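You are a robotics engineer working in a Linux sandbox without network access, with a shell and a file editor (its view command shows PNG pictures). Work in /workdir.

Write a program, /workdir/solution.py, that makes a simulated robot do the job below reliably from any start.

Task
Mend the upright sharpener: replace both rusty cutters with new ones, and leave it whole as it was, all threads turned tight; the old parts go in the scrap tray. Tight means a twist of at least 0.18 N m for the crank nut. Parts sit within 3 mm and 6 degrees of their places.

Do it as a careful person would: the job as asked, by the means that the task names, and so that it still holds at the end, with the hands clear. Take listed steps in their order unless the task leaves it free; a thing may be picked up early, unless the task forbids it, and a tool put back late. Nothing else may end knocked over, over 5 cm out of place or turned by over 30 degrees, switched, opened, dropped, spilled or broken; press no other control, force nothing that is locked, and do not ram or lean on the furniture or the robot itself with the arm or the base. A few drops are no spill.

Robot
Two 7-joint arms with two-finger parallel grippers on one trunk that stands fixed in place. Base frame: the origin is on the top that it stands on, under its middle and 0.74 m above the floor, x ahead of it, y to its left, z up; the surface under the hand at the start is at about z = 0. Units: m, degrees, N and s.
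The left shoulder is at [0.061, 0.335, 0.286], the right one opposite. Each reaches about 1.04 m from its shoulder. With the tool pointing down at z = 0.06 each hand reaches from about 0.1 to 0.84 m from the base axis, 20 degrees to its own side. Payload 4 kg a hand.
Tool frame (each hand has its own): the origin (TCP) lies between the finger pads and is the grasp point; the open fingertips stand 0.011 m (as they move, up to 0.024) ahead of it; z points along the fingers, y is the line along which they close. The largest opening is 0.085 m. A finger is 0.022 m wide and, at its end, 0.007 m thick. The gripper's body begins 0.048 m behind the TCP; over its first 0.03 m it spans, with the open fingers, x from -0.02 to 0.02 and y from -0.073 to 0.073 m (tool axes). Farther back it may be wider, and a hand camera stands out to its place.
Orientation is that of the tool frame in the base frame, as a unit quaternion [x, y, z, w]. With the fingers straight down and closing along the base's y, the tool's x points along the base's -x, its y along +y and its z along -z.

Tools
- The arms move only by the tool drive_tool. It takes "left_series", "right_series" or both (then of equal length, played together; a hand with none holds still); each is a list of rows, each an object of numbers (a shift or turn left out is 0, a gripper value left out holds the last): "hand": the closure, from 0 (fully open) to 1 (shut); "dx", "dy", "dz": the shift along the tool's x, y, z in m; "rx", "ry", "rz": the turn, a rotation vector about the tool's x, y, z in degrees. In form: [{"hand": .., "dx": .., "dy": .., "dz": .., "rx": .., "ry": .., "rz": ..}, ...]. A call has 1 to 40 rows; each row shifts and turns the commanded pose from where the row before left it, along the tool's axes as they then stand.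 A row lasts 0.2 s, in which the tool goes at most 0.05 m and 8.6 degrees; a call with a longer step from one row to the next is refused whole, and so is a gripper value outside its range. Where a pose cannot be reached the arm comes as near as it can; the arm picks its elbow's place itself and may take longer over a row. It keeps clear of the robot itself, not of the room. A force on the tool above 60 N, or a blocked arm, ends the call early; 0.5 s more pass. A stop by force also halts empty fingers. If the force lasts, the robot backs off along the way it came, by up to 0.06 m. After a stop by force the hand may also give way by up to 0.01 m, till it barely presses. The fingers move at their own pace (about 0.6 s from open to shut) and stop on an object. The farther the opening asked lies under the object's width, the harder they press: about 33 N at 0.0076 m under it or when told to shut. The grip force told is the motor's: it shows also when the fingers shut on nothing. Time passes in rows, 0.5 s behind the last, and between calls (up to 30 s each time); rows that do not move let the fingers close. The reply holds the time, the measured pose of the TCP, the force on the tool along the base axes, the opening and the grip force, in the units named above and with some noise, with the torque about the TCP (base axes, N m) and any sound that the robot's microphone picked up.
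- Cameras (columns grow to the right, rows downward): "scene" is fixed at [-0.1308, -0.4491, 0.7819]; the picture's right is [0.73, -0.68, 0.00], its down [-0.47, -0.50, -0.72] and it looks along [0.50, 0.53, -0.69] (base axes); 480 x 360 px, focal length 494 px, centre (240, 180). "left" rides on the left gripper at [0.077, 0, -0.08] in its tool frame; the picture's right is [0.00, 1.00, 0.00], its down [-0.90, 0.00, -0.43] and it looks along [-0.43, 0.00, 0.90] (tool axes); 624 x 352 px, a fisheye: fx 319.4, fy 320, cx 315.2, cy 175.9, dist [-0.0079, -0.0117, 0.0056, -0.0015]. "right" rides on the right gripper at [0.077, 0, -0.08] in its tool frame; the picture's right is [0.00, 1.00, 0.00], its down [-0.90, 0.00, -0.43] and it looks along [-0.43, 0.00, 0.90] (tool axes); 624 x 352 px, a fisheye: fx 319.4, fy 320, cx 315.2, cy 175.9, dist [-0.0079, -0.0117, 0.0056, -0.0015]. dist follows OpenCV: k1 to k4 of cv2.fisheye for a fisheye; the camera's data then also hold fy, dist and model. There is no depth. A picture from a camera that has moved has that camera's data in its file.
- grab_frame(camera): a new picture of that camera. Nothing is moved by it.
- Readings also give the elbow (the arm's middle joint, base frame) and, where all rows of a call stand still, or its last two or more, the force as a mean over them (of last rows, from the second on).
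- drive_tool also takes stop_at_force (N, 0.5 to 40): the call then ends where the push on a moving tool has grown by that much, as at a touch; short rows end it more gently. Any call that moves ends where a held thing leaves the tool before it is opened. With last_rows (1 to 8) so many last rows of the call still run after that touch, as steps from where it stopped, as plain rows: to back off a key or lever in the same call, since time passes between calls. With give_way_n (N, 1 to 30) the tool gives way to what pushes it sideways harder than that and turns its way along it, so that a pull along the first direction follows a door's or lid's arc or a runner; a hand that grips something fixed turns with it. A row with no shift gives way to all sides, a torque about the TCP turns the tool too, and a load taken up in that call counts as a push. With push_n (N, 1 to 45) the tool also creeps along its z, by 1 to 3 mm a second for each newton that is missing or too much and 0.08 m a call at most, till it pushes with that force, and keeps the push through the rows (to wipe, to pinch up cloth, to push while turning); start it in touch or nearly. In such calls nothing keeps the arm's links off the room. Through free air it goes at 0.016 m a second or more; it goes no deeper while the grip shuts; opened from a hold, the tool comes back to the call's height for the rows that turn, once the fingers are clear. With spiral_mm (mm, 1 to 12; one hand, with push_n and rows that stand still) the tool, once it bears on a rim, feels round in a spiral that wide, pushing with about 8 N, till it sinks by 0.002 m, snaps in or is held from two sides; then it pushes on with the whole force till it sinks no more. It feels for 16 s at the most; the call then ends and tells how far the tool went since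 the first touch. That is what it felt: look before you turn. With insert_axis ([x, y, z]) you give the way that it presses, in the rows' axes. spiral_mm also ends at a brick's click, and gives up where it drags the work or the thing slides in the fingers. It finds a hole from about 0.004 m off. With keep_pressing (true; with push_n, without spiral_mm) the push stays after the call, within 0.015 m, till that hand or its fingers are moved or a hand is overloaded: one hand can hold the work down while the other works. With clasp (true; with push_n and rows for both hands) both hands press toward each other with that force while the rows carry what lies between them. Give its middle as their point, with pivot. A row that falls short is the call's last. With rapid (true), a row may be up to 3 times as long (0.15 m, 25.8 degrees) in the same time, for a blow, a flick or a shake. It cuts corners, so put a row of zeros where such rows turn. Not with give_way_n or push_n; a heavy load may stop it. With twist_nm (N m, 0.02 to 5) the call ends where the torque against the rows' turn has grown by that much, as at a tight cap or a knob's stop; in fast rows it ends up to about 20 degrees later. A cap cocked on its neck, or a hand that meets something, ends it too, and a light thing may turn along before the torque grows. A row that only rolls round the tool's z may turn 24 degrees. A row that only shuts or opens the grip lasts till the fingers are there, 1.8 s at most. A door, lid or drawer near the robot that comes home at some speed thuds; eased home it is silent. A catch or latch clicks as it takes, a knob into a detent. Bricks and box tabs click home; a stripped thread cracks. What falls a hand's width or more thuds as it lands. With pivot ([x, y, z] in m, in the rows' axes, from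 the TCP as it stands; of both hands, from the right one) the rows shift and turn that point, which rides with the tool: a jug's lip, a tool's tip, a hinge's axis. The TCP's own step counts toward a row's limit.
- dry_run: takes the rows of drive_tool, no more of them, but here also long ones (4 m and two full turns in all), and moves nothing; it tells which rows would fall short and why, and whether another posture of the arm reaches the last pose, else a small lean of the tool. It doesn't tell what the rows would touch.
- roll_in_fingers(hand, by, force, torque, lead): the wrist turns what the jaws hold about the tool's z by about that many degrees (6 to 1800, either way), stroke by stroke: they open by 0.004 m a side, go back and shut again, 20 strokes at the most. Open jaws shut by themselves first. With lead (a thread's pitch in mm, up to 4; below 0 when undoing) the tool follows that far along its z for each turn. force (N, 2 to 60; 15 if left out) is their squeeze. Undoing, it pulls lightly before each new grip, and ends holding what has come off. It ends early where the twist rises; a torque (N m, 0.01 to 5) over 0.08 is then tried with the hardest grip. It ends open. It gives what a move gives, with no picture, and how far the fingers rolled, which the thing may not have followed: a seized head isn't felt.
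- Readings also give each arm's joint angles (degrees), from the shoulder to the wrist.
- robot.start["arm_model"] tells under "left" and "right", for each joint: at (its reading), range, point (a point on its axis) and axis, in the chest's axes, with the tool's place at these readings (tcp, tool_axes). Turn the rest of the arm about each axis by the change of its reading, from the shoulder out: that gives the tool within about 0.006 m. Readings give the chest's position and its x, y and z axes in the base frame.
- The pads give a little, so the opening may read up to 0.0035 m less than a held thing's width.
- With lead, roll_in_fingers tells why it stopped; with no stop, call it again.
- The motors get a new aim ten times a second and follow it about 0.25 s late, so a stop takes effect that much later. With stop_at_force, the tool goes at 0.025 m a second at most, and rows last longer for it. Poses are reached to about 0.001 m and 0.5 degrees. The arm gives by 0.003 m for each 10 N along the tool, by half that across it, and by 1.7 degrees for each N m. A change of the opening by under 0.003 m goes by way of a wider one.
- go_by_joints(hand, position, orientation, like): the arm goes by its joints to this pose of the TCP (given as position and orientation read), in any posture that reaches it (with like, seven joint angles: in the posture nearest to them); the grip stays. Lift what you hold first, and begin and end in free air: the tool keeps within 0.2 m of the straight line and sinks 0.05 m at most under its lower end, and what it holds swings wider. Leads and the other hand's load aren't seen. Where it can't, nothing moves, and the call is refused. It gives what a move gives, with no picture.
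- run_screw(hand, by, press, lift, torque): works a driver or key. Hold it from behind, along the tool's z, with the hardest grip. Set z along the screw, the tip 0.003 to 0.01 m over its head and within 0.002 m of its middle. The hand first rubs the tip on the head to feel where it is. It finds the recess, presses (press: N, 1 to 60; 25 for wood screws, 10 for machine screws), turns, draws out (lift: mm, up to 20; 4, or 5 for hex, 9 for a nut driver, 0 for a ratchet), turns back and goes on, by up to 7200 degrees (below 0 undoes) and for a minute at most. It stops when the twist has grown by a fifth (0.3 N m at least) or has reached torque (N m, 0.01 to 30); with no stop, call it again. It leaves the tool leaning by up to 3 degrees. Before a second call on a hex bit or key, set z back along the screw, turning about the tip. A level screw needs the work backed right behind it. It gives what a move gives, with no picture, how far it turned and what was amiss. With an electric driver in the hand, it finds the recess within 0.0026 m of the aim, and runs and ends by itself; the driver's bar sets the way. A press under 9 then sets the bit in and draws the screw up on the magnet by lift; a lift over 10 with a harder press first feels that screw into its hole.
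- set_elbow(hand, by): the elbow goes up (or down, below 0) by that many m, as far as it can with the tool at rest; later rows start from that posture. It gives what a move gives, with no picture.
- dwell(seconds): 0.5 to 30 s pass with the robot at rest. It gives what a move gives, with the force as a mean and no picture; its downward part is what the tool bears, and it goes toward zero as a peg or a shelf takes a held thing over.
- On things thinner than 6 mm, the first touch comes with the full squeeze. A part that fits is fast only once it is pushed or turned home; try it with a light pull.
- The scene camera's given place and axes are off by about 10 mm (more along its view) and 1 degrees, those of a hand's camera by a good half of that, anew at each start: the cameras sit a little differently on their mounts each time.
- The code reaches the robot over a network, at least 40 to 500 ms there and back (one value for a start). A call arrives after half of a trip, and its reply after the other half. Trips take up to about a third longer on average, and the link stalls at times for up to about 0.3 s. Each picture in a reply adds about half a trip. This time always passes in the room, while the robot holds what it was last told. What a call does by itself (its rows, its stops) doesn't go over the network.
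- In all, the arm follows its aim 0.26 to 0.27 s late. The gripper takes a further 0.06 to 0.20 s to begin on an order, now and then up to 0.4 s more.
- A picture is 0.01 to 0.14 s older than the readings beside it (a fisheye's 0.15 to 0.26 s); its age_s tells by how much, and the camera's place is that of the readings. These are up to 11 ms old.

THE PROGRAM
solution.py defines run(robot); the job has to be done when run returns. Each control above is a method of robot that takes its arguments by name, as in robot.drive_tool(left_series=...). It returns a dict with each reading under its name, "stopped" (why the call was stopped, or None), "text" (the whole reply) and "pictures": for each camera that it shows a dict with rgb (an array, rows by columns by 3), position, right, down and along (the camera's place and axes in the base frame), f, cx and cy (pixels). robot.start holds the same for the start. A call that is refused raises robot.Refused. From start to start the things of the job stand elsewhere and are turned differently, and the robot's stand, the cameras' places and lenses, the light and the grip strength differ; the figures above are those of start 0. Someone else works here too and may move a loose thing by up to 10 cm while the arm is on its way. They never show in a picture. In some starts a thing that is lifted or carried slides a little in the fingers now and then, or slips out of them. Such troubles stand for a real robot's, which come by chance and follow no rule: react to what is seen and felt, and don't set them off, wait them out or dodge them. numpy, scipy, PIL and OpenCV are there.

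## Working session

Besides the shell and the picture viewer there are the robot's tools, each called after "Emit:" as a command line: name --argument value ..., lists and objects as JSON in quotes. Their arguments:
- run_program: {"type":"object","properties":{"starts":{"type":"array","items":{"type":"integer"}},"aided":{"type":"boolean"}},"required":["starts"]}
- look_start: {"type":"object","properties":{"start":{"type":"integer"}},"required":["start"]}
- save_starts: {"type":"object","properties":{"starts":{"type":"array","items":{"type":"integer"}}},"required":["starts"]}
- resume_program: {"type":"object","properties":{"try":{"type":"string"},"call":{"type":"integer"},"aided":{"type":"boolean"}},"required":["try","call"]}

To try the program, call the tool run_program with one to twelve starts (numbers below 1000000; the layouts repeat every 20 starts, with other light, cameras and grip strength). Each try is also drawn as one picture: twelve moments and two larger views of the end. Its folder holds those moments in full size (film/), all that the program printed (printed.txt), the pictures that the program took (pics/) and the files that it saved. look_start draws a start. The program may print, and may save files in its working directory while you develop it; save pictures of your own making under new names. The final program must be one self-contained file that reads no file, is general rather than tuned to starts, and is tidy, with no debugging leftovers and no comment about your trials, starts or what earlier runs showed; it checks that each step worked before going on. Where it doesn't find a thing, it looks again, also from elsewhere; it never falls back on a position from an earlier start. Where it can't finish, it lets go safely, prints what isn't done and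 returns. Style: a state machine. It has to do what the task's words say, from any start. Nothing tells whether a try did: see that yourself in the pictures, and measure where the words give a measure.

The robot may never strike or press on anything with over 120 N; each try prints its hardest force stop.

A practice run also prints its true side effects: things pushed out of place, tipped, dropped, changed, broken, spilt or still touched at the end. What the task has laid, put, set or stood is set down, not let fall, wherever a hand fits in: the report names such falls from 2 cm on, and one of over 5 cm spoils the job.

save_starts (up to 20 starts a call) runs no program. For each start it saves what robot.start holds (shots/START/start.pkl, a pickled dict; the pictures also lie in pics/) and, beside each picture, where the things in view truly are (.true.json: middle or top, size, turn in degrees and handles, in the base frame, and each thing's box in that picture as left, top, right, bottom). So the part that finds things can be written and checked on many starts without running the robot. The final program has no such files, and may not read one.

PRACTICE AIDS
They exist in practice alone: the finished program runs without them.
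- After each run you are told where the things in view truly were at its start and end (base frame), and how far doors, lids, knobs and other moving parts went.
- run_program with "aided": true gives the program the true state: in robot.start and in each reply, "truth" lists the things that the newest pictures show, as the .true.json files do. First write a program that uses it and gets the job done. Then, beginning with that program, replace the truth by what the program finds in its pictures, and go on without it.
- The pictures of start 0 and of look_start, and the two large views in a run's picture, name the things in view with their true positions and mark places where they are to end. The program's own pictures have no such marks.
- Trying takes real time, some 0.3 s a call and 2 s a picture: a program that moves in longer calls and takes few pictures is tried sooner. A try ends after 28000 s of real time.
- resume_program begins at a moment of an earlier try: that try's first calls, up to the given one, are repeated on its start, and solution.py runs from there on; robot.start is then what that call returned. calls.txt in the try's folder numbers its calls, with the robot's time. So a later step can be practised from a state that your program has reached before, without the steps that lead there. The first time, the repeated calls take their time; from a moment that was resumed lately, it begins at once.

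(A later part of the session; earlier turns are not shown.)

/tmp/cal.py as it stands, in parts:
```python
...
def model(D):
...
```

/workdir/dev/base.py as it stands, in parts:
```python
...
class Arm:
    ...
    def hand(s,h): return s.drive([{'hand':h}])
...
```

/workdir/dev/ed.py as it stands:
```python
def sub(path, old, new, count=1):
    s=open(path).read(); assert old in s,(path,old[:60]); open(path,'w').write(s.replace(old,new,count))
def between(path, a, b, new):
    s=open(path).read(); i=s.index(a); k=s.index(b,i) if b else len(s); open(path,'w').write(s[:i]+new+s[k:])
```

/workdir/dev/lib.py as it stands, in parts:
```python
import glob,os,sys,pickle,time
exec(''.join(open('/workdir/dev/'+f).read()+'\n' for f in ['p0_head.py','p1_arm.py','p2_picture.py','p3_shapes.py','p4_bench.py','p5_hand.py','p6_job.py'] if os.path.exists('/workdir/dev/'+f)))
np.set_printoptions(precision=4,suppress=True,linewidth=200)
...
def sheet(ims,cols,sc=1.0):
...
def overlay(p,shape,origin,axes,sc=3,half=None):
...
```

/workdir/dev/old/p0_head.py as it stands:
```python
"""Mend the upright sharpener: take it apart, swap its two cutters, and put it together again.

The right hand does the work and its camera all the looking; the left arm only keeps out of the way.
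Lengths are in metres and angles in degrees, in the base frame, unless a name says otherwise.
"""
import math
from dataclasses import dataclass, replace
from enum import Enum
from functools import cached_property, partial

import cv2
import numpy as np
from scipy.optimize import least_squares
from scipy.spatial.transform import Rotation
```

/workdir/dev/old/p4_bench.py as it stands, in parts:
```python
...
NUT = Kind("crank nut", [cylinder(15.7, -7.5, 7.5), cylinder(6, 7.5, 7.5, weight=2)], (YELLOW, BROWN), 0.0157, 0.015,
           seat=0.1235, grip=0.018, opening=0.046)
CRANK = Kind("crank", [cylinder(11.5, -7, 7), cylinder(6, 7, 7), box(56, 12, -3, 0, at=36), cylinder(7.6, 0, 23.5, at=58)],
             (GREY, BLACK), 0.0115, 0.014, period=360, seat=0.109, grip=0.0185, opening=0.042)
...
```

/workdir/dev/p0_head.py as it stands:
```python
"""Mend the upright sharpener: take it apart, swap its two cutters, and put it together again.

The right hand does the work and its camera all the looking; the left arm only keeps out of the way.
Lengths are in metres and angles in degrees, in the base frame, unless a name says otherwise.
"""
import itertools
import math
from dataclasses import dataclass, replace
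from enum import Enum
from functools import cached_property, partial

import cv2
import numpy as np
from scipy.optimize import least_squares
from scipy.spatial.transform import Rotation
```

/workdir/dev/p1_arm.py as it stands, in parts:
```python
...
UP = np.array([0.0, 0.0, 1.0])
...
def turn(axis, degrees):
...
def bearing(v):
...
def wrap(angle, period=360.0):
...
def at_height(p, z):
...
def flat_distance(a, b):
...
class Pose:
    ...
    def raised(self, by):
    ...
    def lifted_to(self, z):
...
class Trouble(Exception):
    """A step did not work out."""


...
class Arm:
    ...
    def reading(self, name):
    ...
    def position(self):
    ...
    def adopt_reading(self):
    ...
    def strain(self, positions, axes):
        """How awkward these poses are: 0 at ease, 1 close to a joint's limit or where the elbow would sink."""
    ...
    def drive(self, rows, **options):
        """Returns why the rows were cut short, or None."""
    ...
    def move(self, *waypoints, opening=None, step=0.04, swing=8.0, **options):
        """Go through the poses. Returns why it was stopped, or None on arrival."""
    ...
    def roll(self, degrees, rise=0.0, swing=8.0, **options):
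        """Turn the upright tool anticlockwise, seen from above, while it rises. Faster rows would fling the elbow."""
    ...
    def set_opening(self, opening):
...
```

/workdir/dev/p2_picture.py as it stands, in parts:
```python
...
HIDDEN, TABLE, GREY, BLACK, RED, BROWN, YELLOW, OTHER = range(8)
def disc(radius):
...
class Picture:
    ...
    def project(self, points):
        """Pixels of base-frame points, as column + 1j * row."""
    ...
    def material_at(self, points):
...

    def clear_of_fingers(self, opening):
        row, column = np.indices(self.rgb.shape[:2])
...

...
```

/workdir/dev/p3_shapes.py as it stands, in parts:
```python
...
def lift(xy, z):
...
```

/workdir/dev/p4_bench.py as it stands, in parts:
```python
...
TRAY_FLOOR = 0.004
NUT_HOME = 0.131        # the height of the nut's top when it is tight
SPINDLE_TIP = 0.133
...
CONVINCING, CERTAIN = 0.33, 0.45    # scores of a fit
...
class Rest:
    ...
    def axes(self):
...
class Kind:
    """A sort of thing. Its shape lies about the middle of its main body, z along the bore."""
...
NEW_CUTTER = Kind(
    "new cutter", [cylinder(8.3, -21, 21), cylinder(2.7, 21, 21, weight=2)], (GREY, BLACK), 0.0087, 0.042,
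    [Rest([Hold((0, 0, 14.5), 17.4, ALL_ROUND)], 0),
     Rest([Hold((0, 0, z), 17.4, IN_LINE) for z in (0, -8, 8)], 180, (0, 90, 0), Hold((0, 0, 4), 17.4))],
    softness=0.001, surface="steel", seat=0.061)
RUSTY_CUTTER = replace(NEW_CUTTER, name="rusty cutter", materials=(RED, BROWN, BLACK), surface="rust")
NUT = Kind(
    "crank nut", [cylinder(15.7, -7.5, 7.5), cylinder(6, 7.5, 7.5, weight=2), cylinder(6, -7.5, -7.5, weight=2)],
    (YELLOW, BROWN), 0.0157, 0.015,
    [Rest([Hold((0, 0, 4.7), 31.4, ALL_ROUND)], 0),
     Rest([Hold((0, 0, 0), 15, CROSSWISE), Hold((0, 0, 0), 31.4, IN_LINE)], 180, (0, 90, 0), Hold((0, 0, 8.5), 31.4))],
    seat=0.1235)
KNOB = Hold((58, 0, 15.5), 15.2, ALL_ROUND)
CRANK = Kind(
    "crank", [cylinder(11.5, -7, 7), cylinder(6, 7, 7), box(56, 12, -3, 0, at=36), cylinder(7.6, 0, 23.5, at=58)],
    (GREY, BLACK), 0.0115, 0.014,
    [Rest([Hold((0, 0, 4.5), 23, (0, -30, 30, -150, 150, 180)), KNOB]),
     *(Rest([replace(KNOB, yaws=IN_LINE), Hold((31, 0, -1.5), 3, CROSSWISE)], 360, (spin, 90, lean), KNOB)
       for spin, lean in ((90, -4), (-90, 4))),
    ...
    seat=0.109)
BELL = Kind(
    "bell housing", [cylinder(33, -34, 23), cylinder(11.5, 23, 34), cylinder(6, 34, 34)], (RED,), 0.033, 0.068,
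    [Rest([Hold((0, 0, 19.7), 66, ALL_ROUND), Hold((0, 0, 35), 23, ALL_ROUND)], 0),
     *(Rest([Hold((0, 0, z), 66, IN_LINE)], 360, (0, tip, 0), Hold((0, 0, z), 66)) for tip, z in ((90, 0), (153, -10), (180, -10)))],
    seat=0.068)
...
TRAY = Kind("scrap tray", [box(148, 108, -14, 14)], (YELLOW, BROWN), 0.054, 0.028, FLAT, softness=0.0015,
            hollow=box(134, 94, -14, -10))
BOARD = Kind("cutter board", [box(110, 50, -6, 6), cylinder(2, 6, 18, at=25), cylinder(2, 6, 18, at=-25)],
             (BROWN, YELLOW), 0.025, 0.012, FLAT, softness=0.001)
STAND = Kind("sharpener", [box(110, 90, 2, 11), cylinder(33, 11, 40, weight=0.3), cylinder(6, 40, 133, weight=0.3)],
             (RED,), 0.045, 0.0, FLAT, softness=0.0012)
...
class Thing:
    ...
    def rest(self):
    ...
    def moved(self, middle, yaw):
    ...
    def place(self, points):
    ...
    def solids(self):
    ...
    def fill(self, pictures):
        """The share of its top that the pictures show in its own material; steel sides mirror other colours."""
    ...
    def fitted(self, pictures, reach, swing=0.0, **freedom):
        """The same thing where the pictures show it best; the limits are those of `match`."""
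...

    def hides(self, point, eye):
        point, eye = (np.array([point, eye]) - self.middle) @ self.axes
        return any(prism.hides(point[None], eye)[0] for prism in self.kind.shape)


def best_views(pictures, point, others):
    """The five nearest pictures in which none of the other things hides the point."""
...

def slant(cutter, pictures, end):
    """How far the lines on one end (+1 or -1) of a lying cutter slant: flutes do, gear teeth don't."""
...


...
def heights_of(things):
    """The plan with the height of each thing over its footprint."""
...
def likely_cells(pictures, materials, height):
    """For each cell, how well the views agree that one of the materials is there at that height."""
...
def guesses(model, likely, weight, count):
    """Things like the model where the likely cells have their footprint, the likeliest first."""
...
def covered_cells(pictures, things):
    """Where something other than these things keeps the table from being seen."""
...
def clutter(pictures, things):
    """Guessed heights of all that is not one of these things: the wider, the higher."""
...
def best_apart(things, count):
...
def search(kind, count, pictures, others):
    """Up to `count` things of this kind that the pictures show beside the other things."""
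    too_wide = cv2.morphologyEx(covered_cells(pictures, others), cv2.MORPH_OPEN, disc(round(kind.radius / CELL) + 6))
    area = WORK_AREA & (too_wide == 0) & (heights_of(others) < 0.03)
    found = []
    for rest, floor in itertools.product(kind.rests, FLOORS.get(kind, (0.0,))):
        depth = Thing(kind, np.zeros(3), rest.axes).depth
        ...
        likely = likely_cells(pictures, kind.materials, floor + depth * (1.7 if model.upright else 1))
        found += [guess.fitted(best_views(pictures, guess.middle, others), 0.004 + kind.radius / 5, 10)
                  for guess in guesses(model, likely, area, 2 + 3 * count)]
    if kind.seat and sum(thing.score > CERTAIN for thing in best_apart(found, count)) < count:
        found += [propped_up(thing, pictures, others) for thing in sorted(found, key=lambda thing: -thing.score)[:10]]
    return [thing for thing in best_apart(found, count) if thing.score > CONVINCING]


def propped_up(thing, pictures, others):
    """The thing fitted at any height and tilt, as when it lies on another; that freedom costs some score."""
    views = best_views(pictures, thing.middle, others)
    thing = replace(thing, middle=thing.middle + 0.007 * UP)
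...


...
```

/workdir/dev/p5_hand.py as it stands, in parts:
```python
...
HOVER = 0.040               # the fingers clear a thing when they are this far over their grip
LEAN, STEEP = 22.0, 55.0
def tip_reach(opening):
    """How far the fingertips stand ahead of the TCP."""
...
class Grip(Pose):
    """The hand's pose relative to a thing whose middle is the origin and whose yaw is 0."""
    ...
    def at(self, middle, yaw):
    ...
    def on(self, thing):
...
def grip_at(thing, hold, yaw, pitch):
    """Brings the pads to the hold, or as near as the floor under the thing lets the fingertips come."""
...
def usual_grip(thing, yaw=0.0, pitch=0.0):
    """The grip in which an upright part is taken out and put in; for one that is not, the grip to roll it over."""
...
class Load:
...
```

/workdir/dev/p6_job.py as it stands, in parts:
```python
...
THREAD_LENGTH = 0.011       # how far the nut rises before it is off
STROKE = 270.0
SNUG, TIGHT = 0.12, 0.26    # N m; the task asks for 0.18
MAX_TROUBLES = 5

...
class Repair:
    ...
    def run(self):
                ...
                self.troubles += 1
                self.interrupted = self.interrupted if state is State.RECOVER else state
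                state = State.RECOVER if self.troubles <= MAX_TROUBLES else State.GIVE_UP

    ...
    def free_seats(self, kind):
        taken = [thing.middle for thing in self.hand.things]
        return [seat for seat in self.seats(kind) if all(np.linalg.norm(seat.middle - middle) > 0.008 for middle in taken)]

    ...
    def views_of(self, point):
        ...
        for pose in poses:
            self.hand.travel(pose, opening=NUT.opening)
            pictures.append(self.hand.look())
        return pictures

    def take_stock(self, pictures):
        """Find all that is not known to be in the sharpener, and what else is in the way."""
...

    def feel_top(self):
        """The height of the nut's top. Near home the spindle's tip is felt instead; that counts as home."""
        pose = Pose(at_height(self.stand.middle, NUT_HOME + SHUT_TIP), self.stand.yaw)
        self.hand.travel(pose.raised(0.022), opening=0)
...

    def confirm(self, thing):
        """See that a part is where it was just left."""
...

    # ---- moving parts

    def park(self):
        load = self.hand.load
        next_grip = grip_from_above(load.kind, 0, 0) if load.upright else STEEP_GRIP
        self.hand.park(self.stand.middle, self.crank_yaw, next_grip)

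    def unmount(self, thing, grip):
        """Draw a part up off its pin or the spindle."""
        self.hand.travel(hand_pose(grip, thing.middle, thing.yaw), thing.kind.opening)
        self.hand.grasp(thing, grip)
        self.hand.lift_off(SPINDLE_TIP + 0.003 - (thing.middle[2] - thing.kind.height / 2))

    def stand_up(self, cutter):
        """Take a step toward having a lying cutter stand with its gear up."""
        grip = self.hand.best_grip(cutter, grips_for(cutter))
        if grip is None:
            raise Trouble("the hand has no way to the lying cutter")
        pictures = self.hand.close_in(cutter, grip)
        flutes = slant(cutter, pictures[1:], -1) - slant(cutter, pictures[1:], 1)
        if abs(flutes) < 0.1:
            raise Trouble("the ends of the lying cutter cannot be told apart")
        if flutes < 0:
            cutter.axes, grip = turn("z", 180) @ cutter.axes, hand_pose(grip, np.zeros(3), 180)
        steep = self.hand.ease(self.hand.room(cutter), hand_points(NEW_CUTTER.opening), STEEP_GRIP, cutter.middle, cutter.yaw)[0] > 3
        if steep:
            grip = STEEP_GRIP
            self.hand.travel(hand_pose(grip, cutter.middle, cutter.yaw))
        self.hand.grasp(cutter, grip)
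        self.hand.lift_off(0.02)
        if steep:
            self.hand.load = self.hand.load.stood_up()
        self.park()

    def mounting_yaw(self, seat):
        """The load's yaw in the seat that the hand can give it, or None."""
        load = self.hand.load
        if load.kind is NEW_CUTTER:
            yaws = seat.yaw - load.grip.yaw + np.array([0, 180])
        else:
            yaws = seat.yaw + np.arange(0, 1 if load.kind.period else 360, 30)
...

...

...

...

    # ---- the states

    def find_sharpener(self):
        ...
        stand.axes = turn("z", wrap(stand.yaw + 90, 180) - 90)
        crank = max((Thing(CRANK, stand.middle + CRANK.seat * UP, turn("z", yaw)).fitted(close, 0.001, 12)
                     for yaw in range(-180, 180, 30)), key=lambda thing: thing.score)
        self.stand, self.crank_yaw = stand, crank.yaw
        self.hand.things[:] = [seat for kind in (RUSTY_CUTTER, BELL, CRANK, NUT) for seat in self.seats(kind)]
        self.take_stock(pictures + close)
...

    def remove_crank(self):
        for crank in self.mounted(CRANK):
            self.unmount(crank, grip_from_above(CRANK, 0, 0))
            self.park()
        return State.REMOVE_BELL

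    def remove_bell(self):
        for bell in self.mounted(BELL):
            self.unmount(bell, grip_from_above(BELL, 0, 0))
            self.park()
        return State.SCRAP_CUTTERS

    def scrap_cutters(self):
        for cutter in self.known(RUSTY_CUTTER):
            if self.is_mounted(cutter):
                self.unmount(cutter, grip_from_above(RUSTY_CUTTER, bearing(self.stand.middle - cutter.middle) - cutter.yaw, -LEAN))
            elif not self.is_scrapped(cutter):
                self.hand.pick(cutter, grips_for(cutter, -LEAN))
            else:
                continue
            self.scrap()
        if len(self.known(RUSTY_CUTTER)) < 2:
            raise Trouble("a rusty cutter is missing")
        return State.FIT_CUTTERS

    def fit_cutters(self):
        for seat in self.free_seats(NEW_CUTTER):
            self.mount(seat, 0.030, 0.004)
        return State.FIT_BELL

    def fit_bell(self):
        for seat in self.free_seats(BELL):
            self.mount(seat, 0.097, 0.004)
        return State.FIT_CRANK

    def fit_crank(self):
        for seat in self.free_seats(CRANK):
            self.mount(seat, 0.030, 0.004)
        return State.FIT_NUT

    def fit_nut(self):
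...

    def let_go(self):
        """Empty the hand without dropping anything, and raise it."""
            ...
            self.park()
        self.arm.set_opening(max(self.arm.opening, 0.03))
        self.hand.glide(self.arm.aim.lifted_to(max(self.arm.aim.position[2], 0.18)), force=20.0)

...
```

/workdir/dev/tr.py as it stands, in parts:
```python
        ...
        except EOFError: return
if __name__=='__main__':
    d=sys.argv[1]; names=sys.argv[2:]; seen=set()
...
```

```bash
cd /workdir/dev && python3 - <<'P'
exec(open('/workdir/dev/ed.py').read())
f='p6_job.py'
sub('p1_arm.py','''    """A step did not work out."""
''','''    """A step did not work out. `redo` is the state to go on with, if it is not the one that failed."""

    def __init__(self, text, redo=None):
        super().__init__(text)
        self.redo = redo
''')
sub(f,'MAX_TROUBLES = 5','NUT_DRAG = 1.5              # how far tightening the nut takes the crank along\nMAX_TROUBLES = 5')
sub(f,'''                self.interrupted = self.interrupted if state is State.RECOVER else state
''','''                if state is not State.RECOVER:
                    self.interrupted = getattr(trouble, "redo", None) or state
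''')
sub(f,'''        return [seat for seat in self.seats(kind) if all(np.linalg.norm(seat.middle - middle) > 0.008 for middle in taken)]''',
'''        return [seat for seat in self.seats(kind) if kind.seat and all(np.linalg.norm(seat.middle - middle) > 0.005 for middle in taken)]''')
sub(f,'opening=NUT.opening)\n            pictures','opening=0.046)\n            pictures')
between(f,'    def take_stock','    def feel_top','''    def seen_in_seat(self, seat, pictures):
        """The part as the pictures show it there. The nut may stand high, the crank sag or point elsewhere."""
        views = best_views(pictures, seat.middle + seat.kind.height / 2 * UP, self.hand.things)
        if seat.kind is CRANK:
            rough = [seat.moved(seat.middle, yaw).fitted(views, 0.001, 12) for yaw in range(-180, 180, 30)]
            return max(rough, key=lambda thing: thing.score).fitted(views, 0.0006, 3, tilt=5)
        return seat.fitted(views, 0.002, rise=THREAD_LENGTH if seat.kind is NUT else 0.0)

    def confirm(self, kinds, pictures, redo=None):
        """See that the sharpener holds these kinds of parts. Returns them as seen."""
        parts = [self.seen_in_seat(seat, pictures) for kind in kinds for seat in self.mounted(kind)]
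        for part in parts:
            if part.score < CONVINCING:
                raise Trouble(f"the {part.kind.name} is not seen in its seat", redo)
        return parts

    def take_stock(self, pictures):
        """Find all that is not known to be in the sharpener, and what else is in the way."""
        things = self.hand.things
        things[:] = [self.stand] + [thing for thing in things if self.is_mounted(thing)]
        for kind, count in INVENTORY.items():
            missing = count - len(self.known(kind))
            if missing:
                seated = [replace(seat, score=self.seen_in_seat(seat, pictures).score) for seat in self.free_seats(kind)]
                found = best_apart(search(kind, missing, pictures, things) + seated, missing)
                things += [thing for thing in found if thing.score > CONVINCING]
        self.hand.clutter = clutter(pictures, things)

''')
sub('p4_bench.py','''    return [thing for thing in best_apart(found, count) if thing.score > CONVINCING]''','''    return best_apart(found, count)''')
sub('p4_bench.py','''"""Up to `count` things of this kind that the pictures show beside the other things."""''','''"""The `count` best fits of this kind that the pictures show beside the other things."""''')
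sub(f,'NUT_HOME + SHUT_TIP','NUT_HOME + tip_reach(0)')
between(f,'    def confirm(self, thing)','    # ---- the states','''    # ---- moving parts

    def park(self):
        self.hand.park(self.stand.middle, self.crank_yaw)

    def unmount(self, thing, grip):
        """Draw a part up off its pin or the spindle."""
        self.hand.travel(grip.on(thing), grip.opening)
        self.hand.grasp(thing, grip)
        self.hand.lift_off(SPINDLE_TIP + 0.003 - (thing.middle[2] - thing.depth))

    def roll_over(self, thing):
        """Swing a thing toward upright; if the hand has no room for that, lay it where it has."""
        grip = self.hand.best_grip(thing)
        pictures = self.hand.close_in(thing, grip)
        if thing.kind is NEW_CUTTER:
            flutes = slant(thing, pictures[1:], -1) - slant(thing, pictures[1:], 1)
            if abs(flutes) < 0.12:
                raise Trouble("the ends of the lying cutter cannot be told apart")
            if flutes < 0:
                thing.axes = turn("z", 180) @ thing.axes
                grip = Grip(turn("z", 180) @ grip.position, grip.yaw + 180, grip.pitch, grip.width)
        steep = self.hand.ease(self.hand.room(thing), usual_grip(thing), thing.middle, thing.yaw)[0] > 3
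        if steep:
            grip = usual_grip(thing)
            self.hand.travel(grip.on(thing), grip.opening)
        self.hand.grasp(thing, grip)
        self.hand.lift_off(0.02)
        if steep:
            self.hand.load = self.hand.load.rolled_over()
        self.park()

    def seated_load(self, seat):
        """The load in the seat, turned as the hand can put it there; None if the grip will not do."""
        thing, grip = self.hand.load.thing, self.hand.load.grip
        if grip.pitch or grip.width != usual_grip(thing).width or thing.axes[2, 2] < 0.999:
            return None
        yaws = [seat.yaw] if thing.rest.period else seat.yaw - grip.yaw + np.array([0, 180])
        for yaw in yaws:
            pose = grip.at(seat.middle, yaw)
            if self.arm.strain(pose.position, pose.axes) < 0.8:
                return thing.moved(seat.middle, yaw)
        return None

    def fetch(self, seat):
        """Take a loose part in a grip that lets it into its seat. Returns it as it will sit there."""
        for _ in range(6):
            thing = self.loose(seat.kind)
            if not thing.upright:
                self.roll_over(thing)
                continue
            self.hand.pick(thing)
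            seated = self.seated_load(seat)
            if seated:
                return seated
            self.park()
        raise Trouble(f"no good grip on the {seat.kind.name} was found")

    def mount(self, seat, entry, slack):
        """Lower a loose part into its seat. It first meets its pin `entry` higher."""
        seated = self.fetch(seat)
        pose = self.hand.load.grip.on(seated)
        self.hand.travel(pose)
        self.hand.glide(pose.raised(entry + 0.012))
        if self.hand.touch(pose, 0.005, 0.012) > slack:
            self.arm.drive([{}, {}], push_n=8, spiral_mm=5)
            self.arm.adopt_reading()
            self.hand.check_load()
            if self.arm.position[2] - pose.position[2] > slack + 0.004:
                raise Trouble(f"the {seat.kind.name} does not go down into its seat")
        self.hand.release(seated)

    def scrap(self):
        """Stand the load in the tray, after a look at where the tray is now."""
        tray, load = self.loose(TRAY), self.hand.load
        inside = lift(np.add.outer(np.linspace(-0.044, 0.044, 12), 1j * np.linspace(-0.024, 0.024, 7)).ravel(), 0)
        for looked in (False, True):
            spots = tray.place(inside) * (1, 1, 0) + (TRAY_FLOOR + load.thing.depth) * UP
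            site = self.hand.best_site(self.hand.room(tray), spots, np.arange(-180, 180, 15))
            if not looked:
                self.hand.travel(load.grip.on(site))
                self.hand.refit(tray, [self.hand.look()], 0.015)
        self.hand.set_down(site)

    def swing_crank(self, crank, yaw):
        """Turn the mounted crank by its knob."""
        grip = grip_at(crank, KNOB, 0, 0)
        self.hand.travel(grip.on(crank), grip.opening)
        self.hand.glide(grip.on(crank), force=4.0)
        self.hand.squeeze(grip, "crank's knob")
        by = wrap(yaw - crank.yaw)
        for part in np.linspace(0, by, math.ceil(abs(by) / 10) + 1)[1:]:
            self.hand.glide(grip.at(crank.middle, crank.yaw + part), force=8.0, step=0.002)
        self.arm.set_opening(grip.opening)
        self.hand.glide(self.arm.aim.raised(HOVER))

    # ---- the nut

    def round_the_nut(self, top, end):
        """Open fingers round the nut, the wrist wound to one end (+1 or -1) of its stroke."""
        yaw = bearing(self.stand.middle - self.arm.shoulder) - 180 + end * STROKE / 2
        pose = NUT_GRIP.at(at_height(self.stand.middle, top - NUT.height / 2), yaw)
        self.hand.travel(pose, NUT_GRIP.opening)
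        self.hand.glide(pose)
        return pose

    def turn_nut(self, degrees, follow=True, **options):
        """One stroke, anticlockwise. Returns why it was stopped, or None."""
        self.hand.squeeze(NUT_GRIP, NUT.name)
        return self.arm.roll(degrees, follow * THREAD_PITCH * degrees / 360, **options)

    def wind_back(self, pose):
        self.arm.set_opening(NUT_GRIP.opening)
        if self.arm.roll(pose.yaw - self.arm.aim.yaw):
            raise Trouble("the open fingers met something beside the nut")
        if np.linalg.norm(self.arm.aim.position - pose.position) > 0.0007:
            self.hand.glide(pose)

    def nut_is_fast(self):
        """Try the nut with a light pull; a free one is left lifted."""
        before = self.arm.position[2]
        self.arm.move(self.arm.aim.raised(0.010), step=0.0015, stop_at_force=7)
        return self.arm.position[2] - before < 0.004

    def unscrew(self, nut):
        top, rise = self.feel_top(), THREAD_PITCH * STROKE / 360
        pose = self.round_the_nut(top, -1)
        while top < NUT_HOME + THREAD_LENGTH + 3 * rise:
            if self.turn_nut(STROKE):
                raise Trouble("the nut does not turn")
            top, pose = top + rise, pose.raised(rise)
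            if top > NUT_HOME + THREAD_LENGTH - rise and not self.nut_is_fast():
                nut.middle, nut.axes = self.arm.position - NUT_GRIP.position, turn("z", self.arm.aim.yaw)
                self.hand.hold(nut, NUT_GRIP)
                return self.hand.lift_off(0.010)
            self.wind_back(pose)
        raise Trouble("the nut does not come off")

    def start_thread(self, pose):
        """Press and turn till the nut has caught; turn it back if it binds."""
        for _ in range(3):
            cocked = self.turn_nut(-STROKE, follow=False, push_n=4, twist_nm=SNUG)
            self.arm.adopt_reading()
            fast = not cocked and self.nut_is_fast()
            if cocked:
                self.arm.roll(pose.yaw - self.arm.aim.yaw)
            elif not fast:
                self.hand.touch(self.arm.aim, 0.0, 0.016)
            self.wind_back(pose)
            if fast:
                return
        raise Trouble("the nut does not catch the thread")

    def run_down(self, pose, top):
        """Screw the nut down till it is snug, slowly over the last part."""
        while top > NUT_HOME - 0.004:
            near = top < NUT_HOME + 0.0025
            stroke, swing = (200.0, 5.0) if near else (STROKE, 8.0)
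            snug = self.turn_nut(-stroke, swing=swing, twist_nm=SNUG)
            top -= THREAD_PITCH * stroke / 360
            self.wind_back(pose.lifted_to(max(top, NUT_HOME - 0.001) - NUT.height / 2 + NUT_GRIP.position[2]))
            if snug and near:
                return
        raise Trouble("the nut does not get snug")

    def tighten(self):
        """Turn till the twist is there, and once more to see that the nut stays put."""
        for _ in range(4):
            start = self.arm.aim.yaw
            reached = self.turn_nut(-40.0, follow=False, swing=1.0, twist_nm=TIGHT)
            turned = start - self.arm.aim.yaw
            self.arm.set_opening(NUT_GRIP.opening)
            if reached and turned < 3:
                return
        raise Trouble("the nut does not get tight")

''')
sub(f,'STROKE = 270.0','STROKE = 270.0\nNUT_GRIP = usual_grip(Thing(NUT, np.zeros(3), np.eye(3)))')
between(f,'        crank = max((Thing(CRANK','        self.hand.things[:] =','''        self.stand = stand
        self.crank_yaw = self.seen_in_seat(Thing(CRANK, stand.middle + CRANK.seat * UP, stand.axes), close).yaw
''')
between(f,'    def remove_crank','    def let_go','''    def remove_crank(self):
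        for crank in self.mounted(CRANK):
            self.unmount(crank, usual_grip(crank))
            self.park()
        return State.REMOVE_BELL

    def remove_bell(self):
        for bell in self.mounted(BELL):
            self.unmount(bell, usual_grip(bell))
            self.park()
        self.confirm([RUSTY_CUTTER], self.views_of(self.stand.middle))
        return State.SCRAP_CUTTERS

    def scrap_cutters(self):
        for cutter in self.known(RUSTY_CUTTER):
            if self.is_mounted(cutter):
                self.unmount(cutter, usual_grip(cutter, bearing(self.stand.middle - cutter.middle) - cutter.yaw, -LEAN))
            elif not self.is_scrapped(cutter):
                self.hand.pick(cutter, -LEAN)
            else:
                continue
            self.scrap()
        return State.FIT_CUTTERS

    def fit_cutters(self):
        for seat in self.free_seats(NEW_CUTTER):
            self.mount(seat, 0.030, 0.004)
        if not self.mounted(BELL):
            self.confirm([NEW_CUTTER], self.views_of(self.stand.middle))
        return State.FIT_BELL

    def fit_bell(self):
        for seat in self.free_seats(BELL):
            self.mount(seat, 0.097, 0.004)
        return State.FIT_CRANK

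    def fit_crank(self):
        for seat in self.free_seats(CRANK):
            self.mount(seat, 0.030, 0.004)
        for _ in range(0 if self.mounted(NUT) else 3):
            _, crank = self.confirm([BELL, CRANK], self.views_of(self.stand.middle))
            if abs(wrap(self.crank_yaw + NUT_DRAG - crank.yaw)) < 2:
                break
            self.swing_crank(crank, self.crank_yaw + NUT_DRAG)
        return State.FIT_NUT

    def fit_nut(self):
        for seat in self.free_seats(NUT):
            self.mount(replace(seat, middle=seat.middle + THREAD_LENGTH * UP), 0.005, 0.002)
            self.mounted(NUT)[0].middle = seat.middle
        top = self.feel_top()
        pose = self.round_the_nut(top, 1)
        if top > NUT_HOME + THREAD_LENGTH - 0.002:
            self.start_thread(pose)
            top -= THREAD_PITCH * STROKE / 360
        self.run_down(pose, top)
        self.tighten()
        return State.INSPECT

    def inspect(self):
        if self.feel_top() > NUT_HOME:
            raise Trouble("the nut stands too high", State.REMOVE_NUT)
        close = self.views_of(self.stand.middle)
        *_, crank = self.confirm([NUT, BELL, CRANK], close)
        if abs(wrap(crank.yaw - self.crank_yaw)) > 5:
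            raise Trouble("the crank has turned away", State.REMOVE_NUT)
        self.take_stock(close + self.survey())
        if sum(map(self.is_scrapped, self.known(RUSTY_CUTTER))) < 2:
            raise Trouble("the tray is not seen to hold both rusty cutters", State.SCRAP_CUTTERS)
        print("The sharpener is mended.")
        return State.DONE

''')
sub(f,'''        self.arm.set_opening(max(self.arm.opening, 0.03))
''','''        if self.arm.reading("gripper_force") > 2:
            self.arm.set_opening(self.arm.opening + 0.014)
''')
P
cat > /tmp/t3.py <<'P'
exec(open('/workdir/dev/lib.py').read())
KINDS={k.name:k for k in (NEW_CUTTER,RUSTY_CUTTER,NUT,CRANK,BELL,TRAY,BOARD,STAND)}
st=pickle.load(open('/workdir/shots/0/start.pkl','rb'))
class Rb: start=st
def repair(d,k):
    K=pickle.load(open(f'{d}/k_{k:03d}.pkl','rb')); R=Repair(Rb); R.hand.things[:]=[Thing(KINDS[n],m,a) for n,m,a in K['things']]
    R.stand=R.hand.things[0]; R.crank_yaw=-90; R.hand.mount[:]=K['mount']; R.hand.clutter=K['clutter'].astype(np.float32); return R
def pics(d,a,b,m): return [load(f'{d}/v_{i:03d}.pkl',m) for i in range(a,b+1)]
def truth(d,i,name): return [t for t in pickle.load(open(f'{d}/v_{i:03d}.pkl','rb'))['truth'] if t['name']==name]
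P
cat > /tmp/t4.py <<'P'
exec(open('/tmp/t3.py').read())
for s in (2,3,6,7,8,9,10,14,16,17):
    d='/workdir/runs/019_start%d'%s; R=repair(d,13); n=len(glob.glob(d+'/v_*')); out=[]
    sets=[13,n]+([int(sorted(glob.glob(d+'/k_*'))[-1][-7:-4])] if s in (2,10) else [])
    for e in sets:
        P=pics(d,e-4,e,R.hand.mount); t=truth(d,e,'crank')[0]; t0=time.time()
        c,b,u=[R.seen_in_seat(R.seats(k)[0],P) for k in (CRANK,BELL,NUT)]
        out.append('crank %.2f y%.1f(%d) t%.1f(%d) bell %.2f nut %.2f z%.1f'%(c.score,c.yaw,t['yaw'],math.degrees(math.acos(min(1,c.axes[2,2]))),t['tilt'],b.score,u.score,1000*(u.middle[2]-NUT.seat)))
    print(s,' | '.join(out),'%.1fs'%(time.time()-t0))
P
python3 /tmp/t4.py
```

```text
2 crank 0.00 y160.1(-90) t9.4(0) bell 0.00 nut 0.00 z-14.7 | crank 0.00 y160.1(-91) t9.4(0) bell 0.00 nut 0.00 z-14.7 | crank 0.00 y160.1(-89) t9.4(5) bell 0.00 nut 0.00 z-14.7 0.0s
3 crank 0.00 y160.1(-90) t9.4(0) bell 0.00 nut 0.00 z-14.7 | crank 0.00 y160.1(-88) t9.4(0) bell 0.00 nut 0.00 z-14.7 0.0s
6 crank 0.00 y160.1(-90) t9.4(0) bell 0.00 nut 0.00 z-14.7 | crank 0.00 y160.1(-91) t9.4(0) bell 0.00 nut 0.00 z-14.7 0.0s
7 crank 0.00 y160.1(-90) t9.4(0) bell 0.00 nut 0.00 z-14.7 | crank 0.00 y160.1(-89) t9.4(0) bell 0.00 nut 0.00 z-14.7 0.0s
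8 crank 0.00 y160.1(-90) t9.4(0) bell 0.00 nut 0.00 z-14.7 | crank 0.00 y160.1(-89) t9.4(0) bell 0.00 nut 0.00 z-14.7 0.0s
9 crank 0.00 y160.1(-90) t9.4(0) bell 0.00 nut 0.00 z-14.7 | crank 0.00 y160.1(-90) t9.4(0) bell 0.00 nut 0.00 z-14.7 0.0s
10 crank 0.00 y160.1(-90) t9.4(0) bell 0.00 nut 0.00 z-14.7 | crank 0.00 y160.1(-91) t9.4(0) bell 0.00 nut 0.00 z-14.7 | crank 0.00 y160.1(-89) t9.4(5) bell 0.00 nut 0.00 z-14.7 0.0s
14 crank 0.00 y160.1(-90) t9.4(0) bell 0.00 nut 0.00 z-14.7 | crank 0.00 y160.1(-92) t9.4(0) bell 0.00 nut 0.00 z-14.7 0.0s
16 crank 0.00 y160.1(-90) t9.4(0) bell 0.00 nut 0.00 z-14.7 | crank 0.00 y160.1(-89) t9.4(0) bell 0.00 nut 0.00 z-14.7 0.0s
17 crank 0.00 y160.1(-90) t9.4(0) bell 0.00 nut 0.00 z-14.7 | crank 0.00 y160.1(-94) t9.4(0) bell 0.00 nut 0.00 z-14.7 0.0s
```

```bash
cd /workdir/dev && python3 - <<'P'
exec(open('/workdir/dev/ed.py').read())
sub('p6_job.py','views = best_views(pictures, seat.middle + seat.kind.height / 2 * UP, self.hand.things)','views = best_views(pictures, seat.middle, [])')
P
python3 /tmp/t4.py
```

```text
2 crank 0.12 y-87.6(-90) t1.0(0) bell 0.10 nut 0.45 z0.5 | crank 0.12 y-88.9(-91) t1.8(0) bell 0.11 nut 0.45 z0.5 | crank 0.10 y-87.4(-89) t2.8(5) bell 0.11 nut 0.46 z8.3 3.0s
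3 crank 0.11 y-89.7(-90) t0.6(0) bell 0.08 nut 0.42 z0.5 | crank 0.10 y-90.5(-88) t2.5(0) bell 0.10 nut 0.42 z0.0 3.5s
6 crank 0.15 y-89.5(-90) t2.0(0) bell 0.12 nut 0.51 z0.5 | crank 0.15 y-88.9(-91) t0.9(0) bell 0.12 nut 0.52 z0.5 3.9s
7 crank 0.14 y-88.4(-90) t1.5(0) bell 0.10 nut 0.47 z0.0 | crank 0.12 y-87.6(-89) t0.4(0) bell 0.10 nut 0.47 z0.5 3.2s
8 crank 0.11 y-90.1(-90) t2.1(0) bell 0.09 nut 0.48 z0.5 | crank 0.12 y-89.0(-89) t0.4(0) bell 0.09 nut 0.50 z0.5 3.9s
9 crank 0.13 y-88.5(-90) t1.3(0) bell 0.11 nut 0.57 z0.5 | crank 0.13 y-89.6(-90) t2.3(0) bell 0.11 nut 0.53 z0.5 4.6s
10 crank 0.14 y-90.9(-90) t2.6(0) bell 0.10 nut 0.47 z0.5 | crank 0.14 y-89.5(-91) t0.8(0) bell 0.10 nut 0.50 z0.5 | crank 0.14 y-87.5(-89) t4.4(5) bell 0.10 nut 0.58 z8.3 3.9s
14 crank 0.12 y-89.8(-90) t0.4(0) bell 0.11 nut 0.51 z0.5 | crank 0.12 y-90.5(-92) t0.8(0) bell 0.11 nut 0.52 z0.5 4.4s
16 crank 0.12 y-89.6(-90) t1.1(0) bell 0.10 nut 0.50 z0.5 | crank 0.11 y-89.2(-89) t1.5(0) bell 0.10 nut 0.49 z0.5 4.6s
17 crank 0.13 y-89.9(-90) t1.1(0) bell 0.10 nut 0.49 z0.5 | crank 0.13 y-93.1(-94) t1.0(0) bell 0.09 nut 0.49 z0.5 3.8s
```

```bash
cd /workdir/dev && cat > /tmp/t5.py <<'P'
exec(open('/tmp/t3.py').read())
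d='/workdir/runs/019_start2'; R=repair(d,13); e=int(sorted(glob.glob(d+'/k_*'))[-1][-7:-4]); ims=[]
for ee,tl in ((13,0),(e,5)):
  for p in pics(d,ee-4,ee,R.hand.mount):
    c=R.seats(CRANK)[0]; b=R.seats(BELL)[0]
    im=overlay(p,CRANK.shape,c.middle,c.axes@turn('y',tl),sc=1,half=150); ims.append(im)
sheet(ims,5,1.0)
P
python3 /tmp/t5.py
```

```text
(no output)
```

View /tmp/m.png

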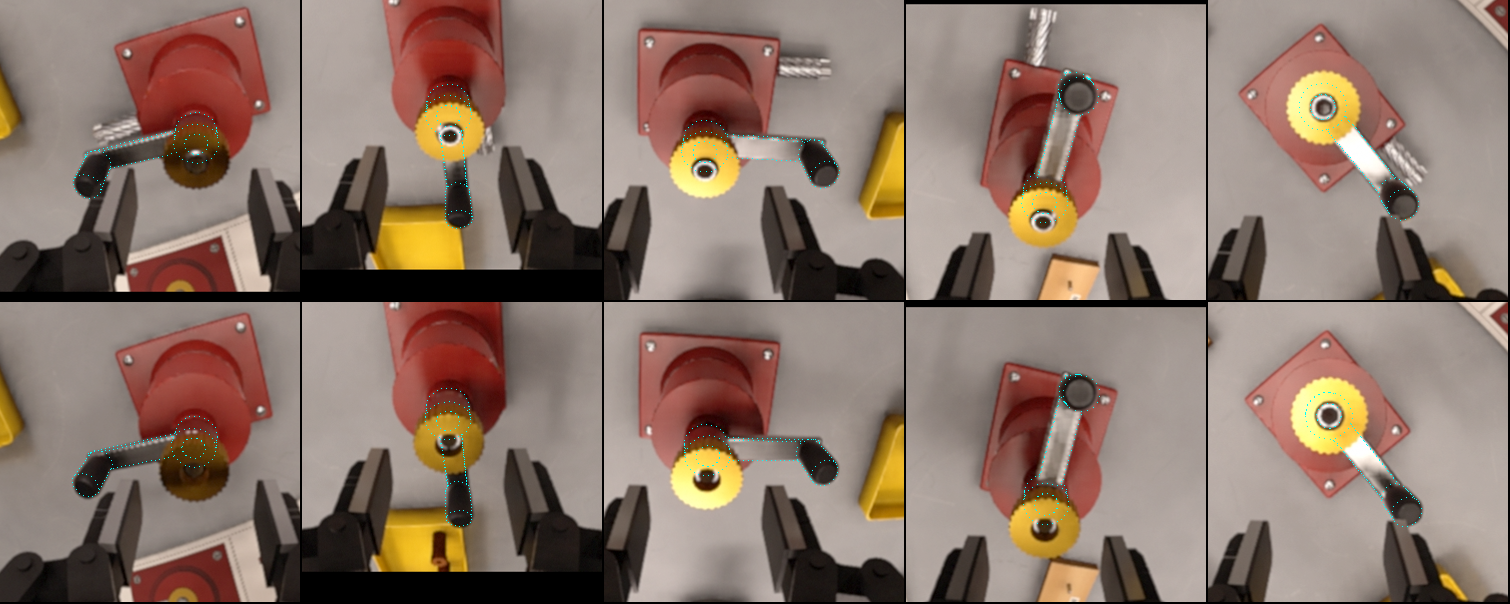

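```bash
cd /workdir/dev && python3 - <<'P'
exec(open('/workdir/dev/ed.py').read())
between('p6_job.py','        if seat.kind is CRANK:\n            rough','    def confirm','''        if seat.kind is not CRANK:
            return seat.fitted(views, 0.002, rise=THREAD_LENGTH if seat.kind is NUT else 0.0)
        rough = [Thing(CRANK_ARM, seat.middle, turn("z", yaw)).fitted(views, 0.002, 10) for yaw in range(-180, 180, 20)]
        arm = max(rough, key=lambda thing: thing.score).fitted(views, 0.001, 3, tilt=5)
        yaw = bearing(arm.place(np.array(KNOB.point) / 1000) - seat.middle)
        return replace(seat.moved(seat.middle, yaw), score=arm.score)

''')
sub('p4_bench.py','BELL = Kind(','CRANK_ARM = replace(CRANK, shape=CRANK.shape[2:])\nBELL = Kind(')
sub('p6_job.py','_, crank = self.confirm([BELL, CRANK],','crank, = self.confirm([CRANK],')
sub('p6_job.py','*_, crank = self.confirm([NUT, BELL, CRANK], close)','_, crank = self.confirm([NUT, CRANK], close)')
P
python3 /tmp/t4.py | sed 's/ t0.0//g; s/ bell ....//g'
```

```text
2 crank 0.34 y-89.6(-90)(0) nut 0.45 z0.5 | crank 0.32 y-90.3(-91)(0) nut 0.45 z0.5 | crank 0.28 y-88.7(-89)(5) nut 0.46 z8.3 3.3s
3 crank 0.36 y-89.1(-90)(0) nut 0.42 z0.5 | crank 0.34 y-87.8(-88)(0) nut 0.42 z0.0 4.3s
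6 crank 0.38 y-89.1(-90)(0) nut 0.51 z0.5 | crank 0.37 y-90.0(-91)(0) nut 0.52 z0.5 3.7s
7 crank 0.38 y-89.5(-90)(0) nut 0.47 z0.0 | crank 0.35 y-88.1(-89)(0) nut 0.47 z0.5 4.8s
8 crank 0.42 y-89.9(-90)(0) nut 0.48 z0.5 | crank 0.37 y-88.4(-89)(0) nut 0.50 z0.5 3.2s
9 crank 0.33 y-89.6(-90)(0) nut 0.57 z0.5 | crank 0.36 y-89.3(-90)(0) nut 0.53 z0.5 4.4s
10 crank 0.34 y-89.4(-90)(0) nut 0.47 z0.5 | crank 0.35 y-90.2(-91)(0) nut 0.50 z0.5 | crank 0.34 y-88.7(-89)(5) nut 0.58 z8.3 3.5s
14 crank 0.35 y-89.6(-90)(0) nut 0.51 z0.5 | crank 0.36 y-91.0(-92)(0) nut 0.52 z0.5 4.6s
16 crank 0.36 y-89.4(-90)(0) nut 0.50 z0.5 | crank 0.33 y-88.6(-89)(0) nut 0.49 z0.5 4.5s
17 crank 0.44 y-90.0(-90)(0) nut 0.49 z0.5 | crank 0.40 y-93.6(-94)(0) nut 0.49 z0.5 3.9s
```

```bash
cd /workdir/dev && cat > /tmp/t6.py <<'P'
exec(open('/tmp/t3.py').read())
def show(R,d,e,t0):
    out=[]
    for t in R.hand.things:
        if R.is_mounted(t) and t.score==1 or t.kind is STAND: continue
        T=[x for i in range(e-12,e+1) for x in truth(d,i,t.kind.name) if 'centre' in x]
        c=t.place(np.array([.027,0,.009])) if t.kind is CRANK else t.middle
        x=min(T,key=lambda x:flat_distance(x['centre'],c),default=None)
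        out.append('%s %.2f r%d z%.0f'%(t.kind.name,t.score,t.kind.rests.index(t.rest),1000*t.middle[2])+(' e%s'%np.round((c-x['centre'])*1000).astype(int) if x else ' ?'))
    print(d[-7:],e,'; '.join(out),'%.0fs'%(time.time()-t0))
if __name__=='__main__':
  for s,e in ((15,44),(15,57),(5,44)):
    d='/workdir/runs/019_start%d'%s; R=repair(d,e); P=pics(d,e-12,e,R.hand.mount); t0=time.time(); R.take_stock(P); show(R,d,e,t0)
    c=R.known(CRANK)[0]; print(c.middle,c.yaw,c.axes[2]); g=R.hand.best_grip(c); print(g)
    if (s,e)==(15,44): sheet([overlay(p,CRANK.shape,c.middle,c.axes,sc=2,half=75) for p in best_views(P,c.middle,[R.stand])],5)
P
python3 /tmp/t6.py
```

```text
start15 44 scrap tray 0.64 r0 z14 e[ 1 -1 -1]; cutter board 0.60 r0 z6 e[ 0  0 -6]; crank nut 0.66 r0 z8 e[ 0  0 -1]; rusty cutter 0.62 r0 z25 e[0 0 0]; rusty cutter 0.53 r0 z25 e[ 0 -1  0] 46sTraceback (most recent call last):
  File "/tmp/t6.py", line 14, in <module>
    c=R.known(CRANK)[0]; print(c.middle,c.yaw,c.axes[2]); g=R.hand.best_grip(c); print(g)
      ~~~~~~~~~~~~~~^^^
IndexError: list index out of range
```

```bash
cd /workdir/dev && cat > /tmp/t7.py <<'P'
exec(open('/tmp/t3.py').read())
d='/workdir/runs/019_start15'; e=44; R=repair(d,e); P=pics(d,e-12,e,R.hand.mount); others=R.hand.things; kind=CRANK
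too_wide = cv2.morphologyEx(covered_cells(P, others), cv2.MORPH_OPEN, disc(round(kind.radius / CELL) + 6))
area = WORK_AREA & (too_wide == 0) & (heights_of(others) < 0.03); F=[];ims=[]
for i,rest in enumerate(kind.rests):
    depth = Thing(kind, np.zeros(3), rest.axes).depth; model = Thing(kind, depth * UP, rest.axes)
    likely = likely_cells(P, kind.materials, depth * (1.7 if model.upright else 1))
    if i==1: ims.append(np.dstack([likely*255,likely*255,area*100])[90:190,160:260].repeat(3,0).repeat(3,1))
    for g in guesses(model, likely, area, 5):
        f=g.fitted(best_views(P,g.middle,others),0.004+kind.radius/5,10)
        if flat_distance(g.middle,(.36,-.09))<.06:
            u=propped_up(f,P,others); F.append(u)
            print(i,g.middle,round(g.yaw),'%.2f'%f.score,'->',u.middle,round(u.yaw),u.axes[2],'%.2f'%u.score,'fill %.2f'%u.fill(best_views(P,g.middle,others)))
u=max(F,key=lambda t:t.score)
sheet(ims+[overlay(p,CRANK.shape,u.middle,u.axes,sc=1.5,half=100) for p in best_views(P,u.middle,others)],6,0.85)
P
python3 /tmp/t7.py
```

```text
Traceback (most recent call last):
  File "/tmp/t7.py", line 14, in <module>
    u=max(F,key=lambda t:t.score)
ValueError: max() iterable argument is empty
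```

View /tmp/m.png

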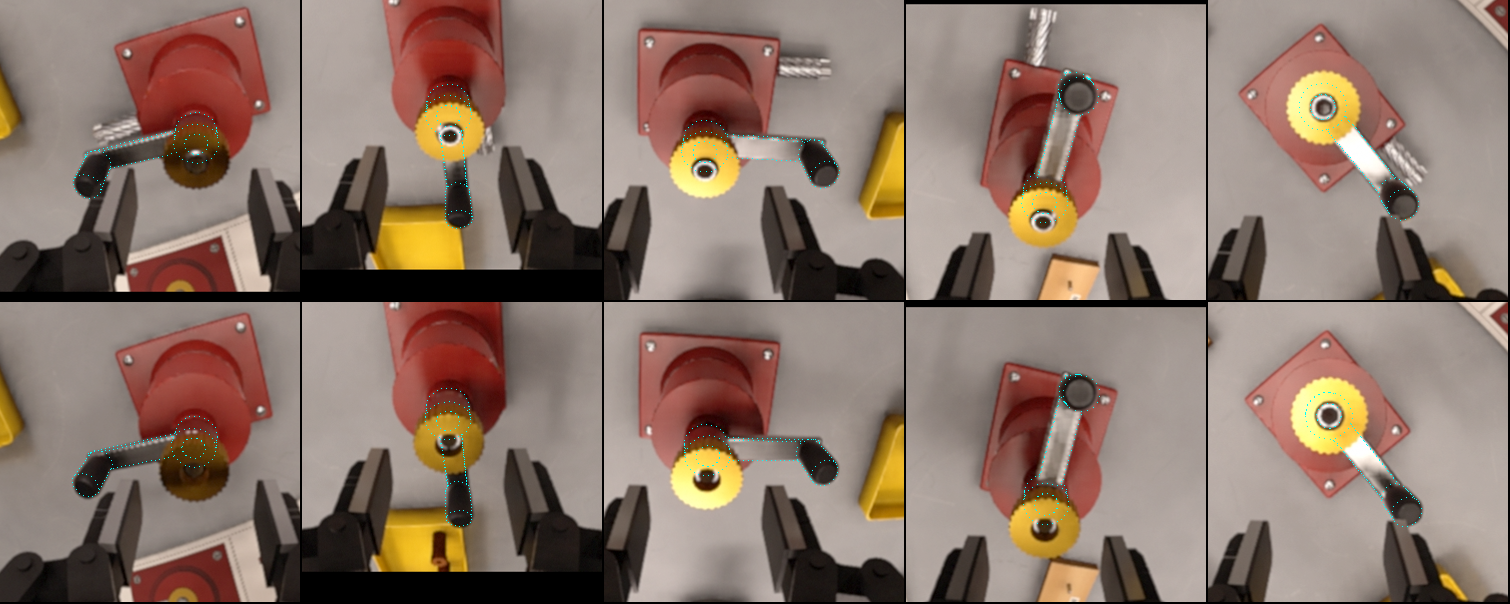

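```bash
cd /workdir/dev && python3 - <<'P'
exec(open('/workdir/dev/ed.py').read())
sub('p0_head.py','import itertools','import copy\nimport itertools')
sub('p2_picture.py','    def clear_of_fingers','''    def masked(self, solids):
        """The same picture, with all that these convex solids cover counted as hidden."""
        covered = np.zeros(self.visible.shape, np.uint8)
        for pixels in map(self.project, solids):
            cv2.fillConvexPoly(covered, cv2.convexHull(np.int32(np.c_[pixels.real, pixels.imag])), 1)
        picture = copy.copy(self)
        picture.visible = self.visible & (covered == 0)
        picture.material = self.material * picture.visible
        return picture

    def clear_of_fingers''')
between('p4_bench.py','\n    def hides(self, point, eye):\n        point, eye','def slant','''

def best_views(pictures, point):
    """The five nearest pictures that show the point."""
    showing = [picture for picture in pictures if picture.material_at(point) != HIDDEN]
    return sorted(showing, key=lambda picture: np.linalg.norm(picture.position - point))[:5]


''')
sub('p4_bench.py','''    found = []
    for rest, floor''','''    tall = [solid for thing in others for solid in thing.solids() if solid[:, 2].max() > 0.03]
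    pictures, found = [picture.masked(tall) for picture in pictures], []
    for rest, floor''')
sub('p4_bench.py','best_views(pictures, guess.middle, others)','best_views(pictures, guess.middle)')
sub('p4_bench.py','propped_up(thing, pictures, others) for','propped_up(thing, pictures) for')
sub('p4_bench.py','def propped_up(thing, pictures, others)','def propped_up(thing, pictures)')
sub('p4_bench.py','best_views(pictures, thing.middle, others)','best_views(pictures, thing.middle)')
sub('p6_job.py','best_views(pictures, seat.middle, [])','best_views(pictures, seat.middle)')
P
cat > /tmp/t7.py <<'P'
exec(open('/tmp/t3.py').read())
d='/workdir/runs/019_start15'; e=44; R=repair(d,e); P=pics(d,e-12,e,R.hand.mount); others=R.hand.things; kind=CRANK
too_wide = cv2.morphologyEx(covered_cells(P, others), cv2.MORPH_OPEN, disc(round(kind.radius / CELL) + 6))
area = WORK_AREA & (too_wide == 0) & (heights_of(others) < 0.03); F=[];ims=[]
tall = [solid for thing in others for solid in thing.solids() if solid[:, 2].max() > 0.03]; P=[p.masked(tall) for p in P]
for i,rest in enumerate(kind.rests):
    depth = Thing(kind, np.zeros(3), rest.axes).depth; model = Thing(kind, depth * UP, rest.axes)
    likely = likely_cells(P, kind.materials, depth * (1.7 if model.upright else 1))
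    if i==1: ims.append(np.dstack([likely*255,likely*255,area*100])[90:190,160:260].repeat(3,0).repeat(3,1))
    for g in guesses(model, likely, area, 5):
        f=g.fitted(best_views(P,g.middle),0.004+kind.radius/5,10); print(i,g.middle,round(g.yaw),'%.2f'%f.score)
        if flat_distance(g.middle,(.36,-.09))<.06:
            u=propped_up(f,P); F.append(u)
            print('   ->',u.middle,round(u.yaw),u.axes[2],'%.2f'%u.score,'fill %.2f'%u.fill(best_views(P,g.middle)))
c=np.array([.36,-.09,.015])
for p in best_views(P,c)[:4]:
    q=p.project(c); M=np.array([[1.5,0,-1.5*(q.real-100)],[0,1.5,-1.5*(q.imag-100)]]); ims.append(cv2.warpAffine(PAL[p.material],M,(300,300)))
if F:
    u=max(F,key=lambda t:t.score); ims+=[overlay(p,CRANK.shape,u.middle,u.axes,sc=1.5,half=100) for p in best_views(P,u.middle)]
sheet(ims,5,0.85)
P
python3 /tmp/t7.py
```

```text
0 [ 0.363 -0.123  0.007] 105 0.15
   -> [ 0.361  -0.1247  0.0038] 107 [0.075  0.1981 0.9773] 0.10 fill 0.95
0 [ 0.51  -0.135  0.007] -75 0.08
0 [0.105 0.297 0.007] 90 0.09
0 [ 0.102 -0.294  0.007] -90 0.10
0 [ 0.537 -0.258  0.007] 105 0.14
1 [0.105  0.348  0.0116] 180 0.10
1 [ 0.105  -0.333   0.0116] 150 0.03
1 [ 0.345  -0.069   0.0116] -150 0.10
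   -> [ 0.351  -0.0686  0.0175] -149 [-0.1763  0.9818 -0.0704] 0.03 fill 0.88
1 [ 0.102  -0.309   0.0116] 180 0.09
1 [ 0.102  -0.36    0.0116] 0 0.10
2 [ 0.345  -0.072   0.0116] 15 0.22
   -> [ 0.3474 -0.0668  0.0231] 9 [-0.1903 -0.9566 -0.2208] 0.17 fill 0.81
2 [0.105  0.306  0.0116] 180 0.07
2 [ 0.102  -0.345   0.0116] 180 0.11
2 [ 0.519  -0.201   0.0116] 15 0.22
2 [ 0.105  -0.315   0.0116] -15 0.06
3 [ 0.366  -0.123   0.0097] 15 0.15
   -> [ 0.3628 -0.1195  0.0024] 15 [ 0.4244 -0.0392 -0.9046] 0.13 fill 0.98
3 [0.102  0.297  0.0097] 0 0.07
3 [ 0.108  -0.312   0.0097] 165 0.08
3 [ 0.528  -0.246   0.0097] 0 0.25
3 [ 0.51   -0.135   0.0097] -165 0.23
```

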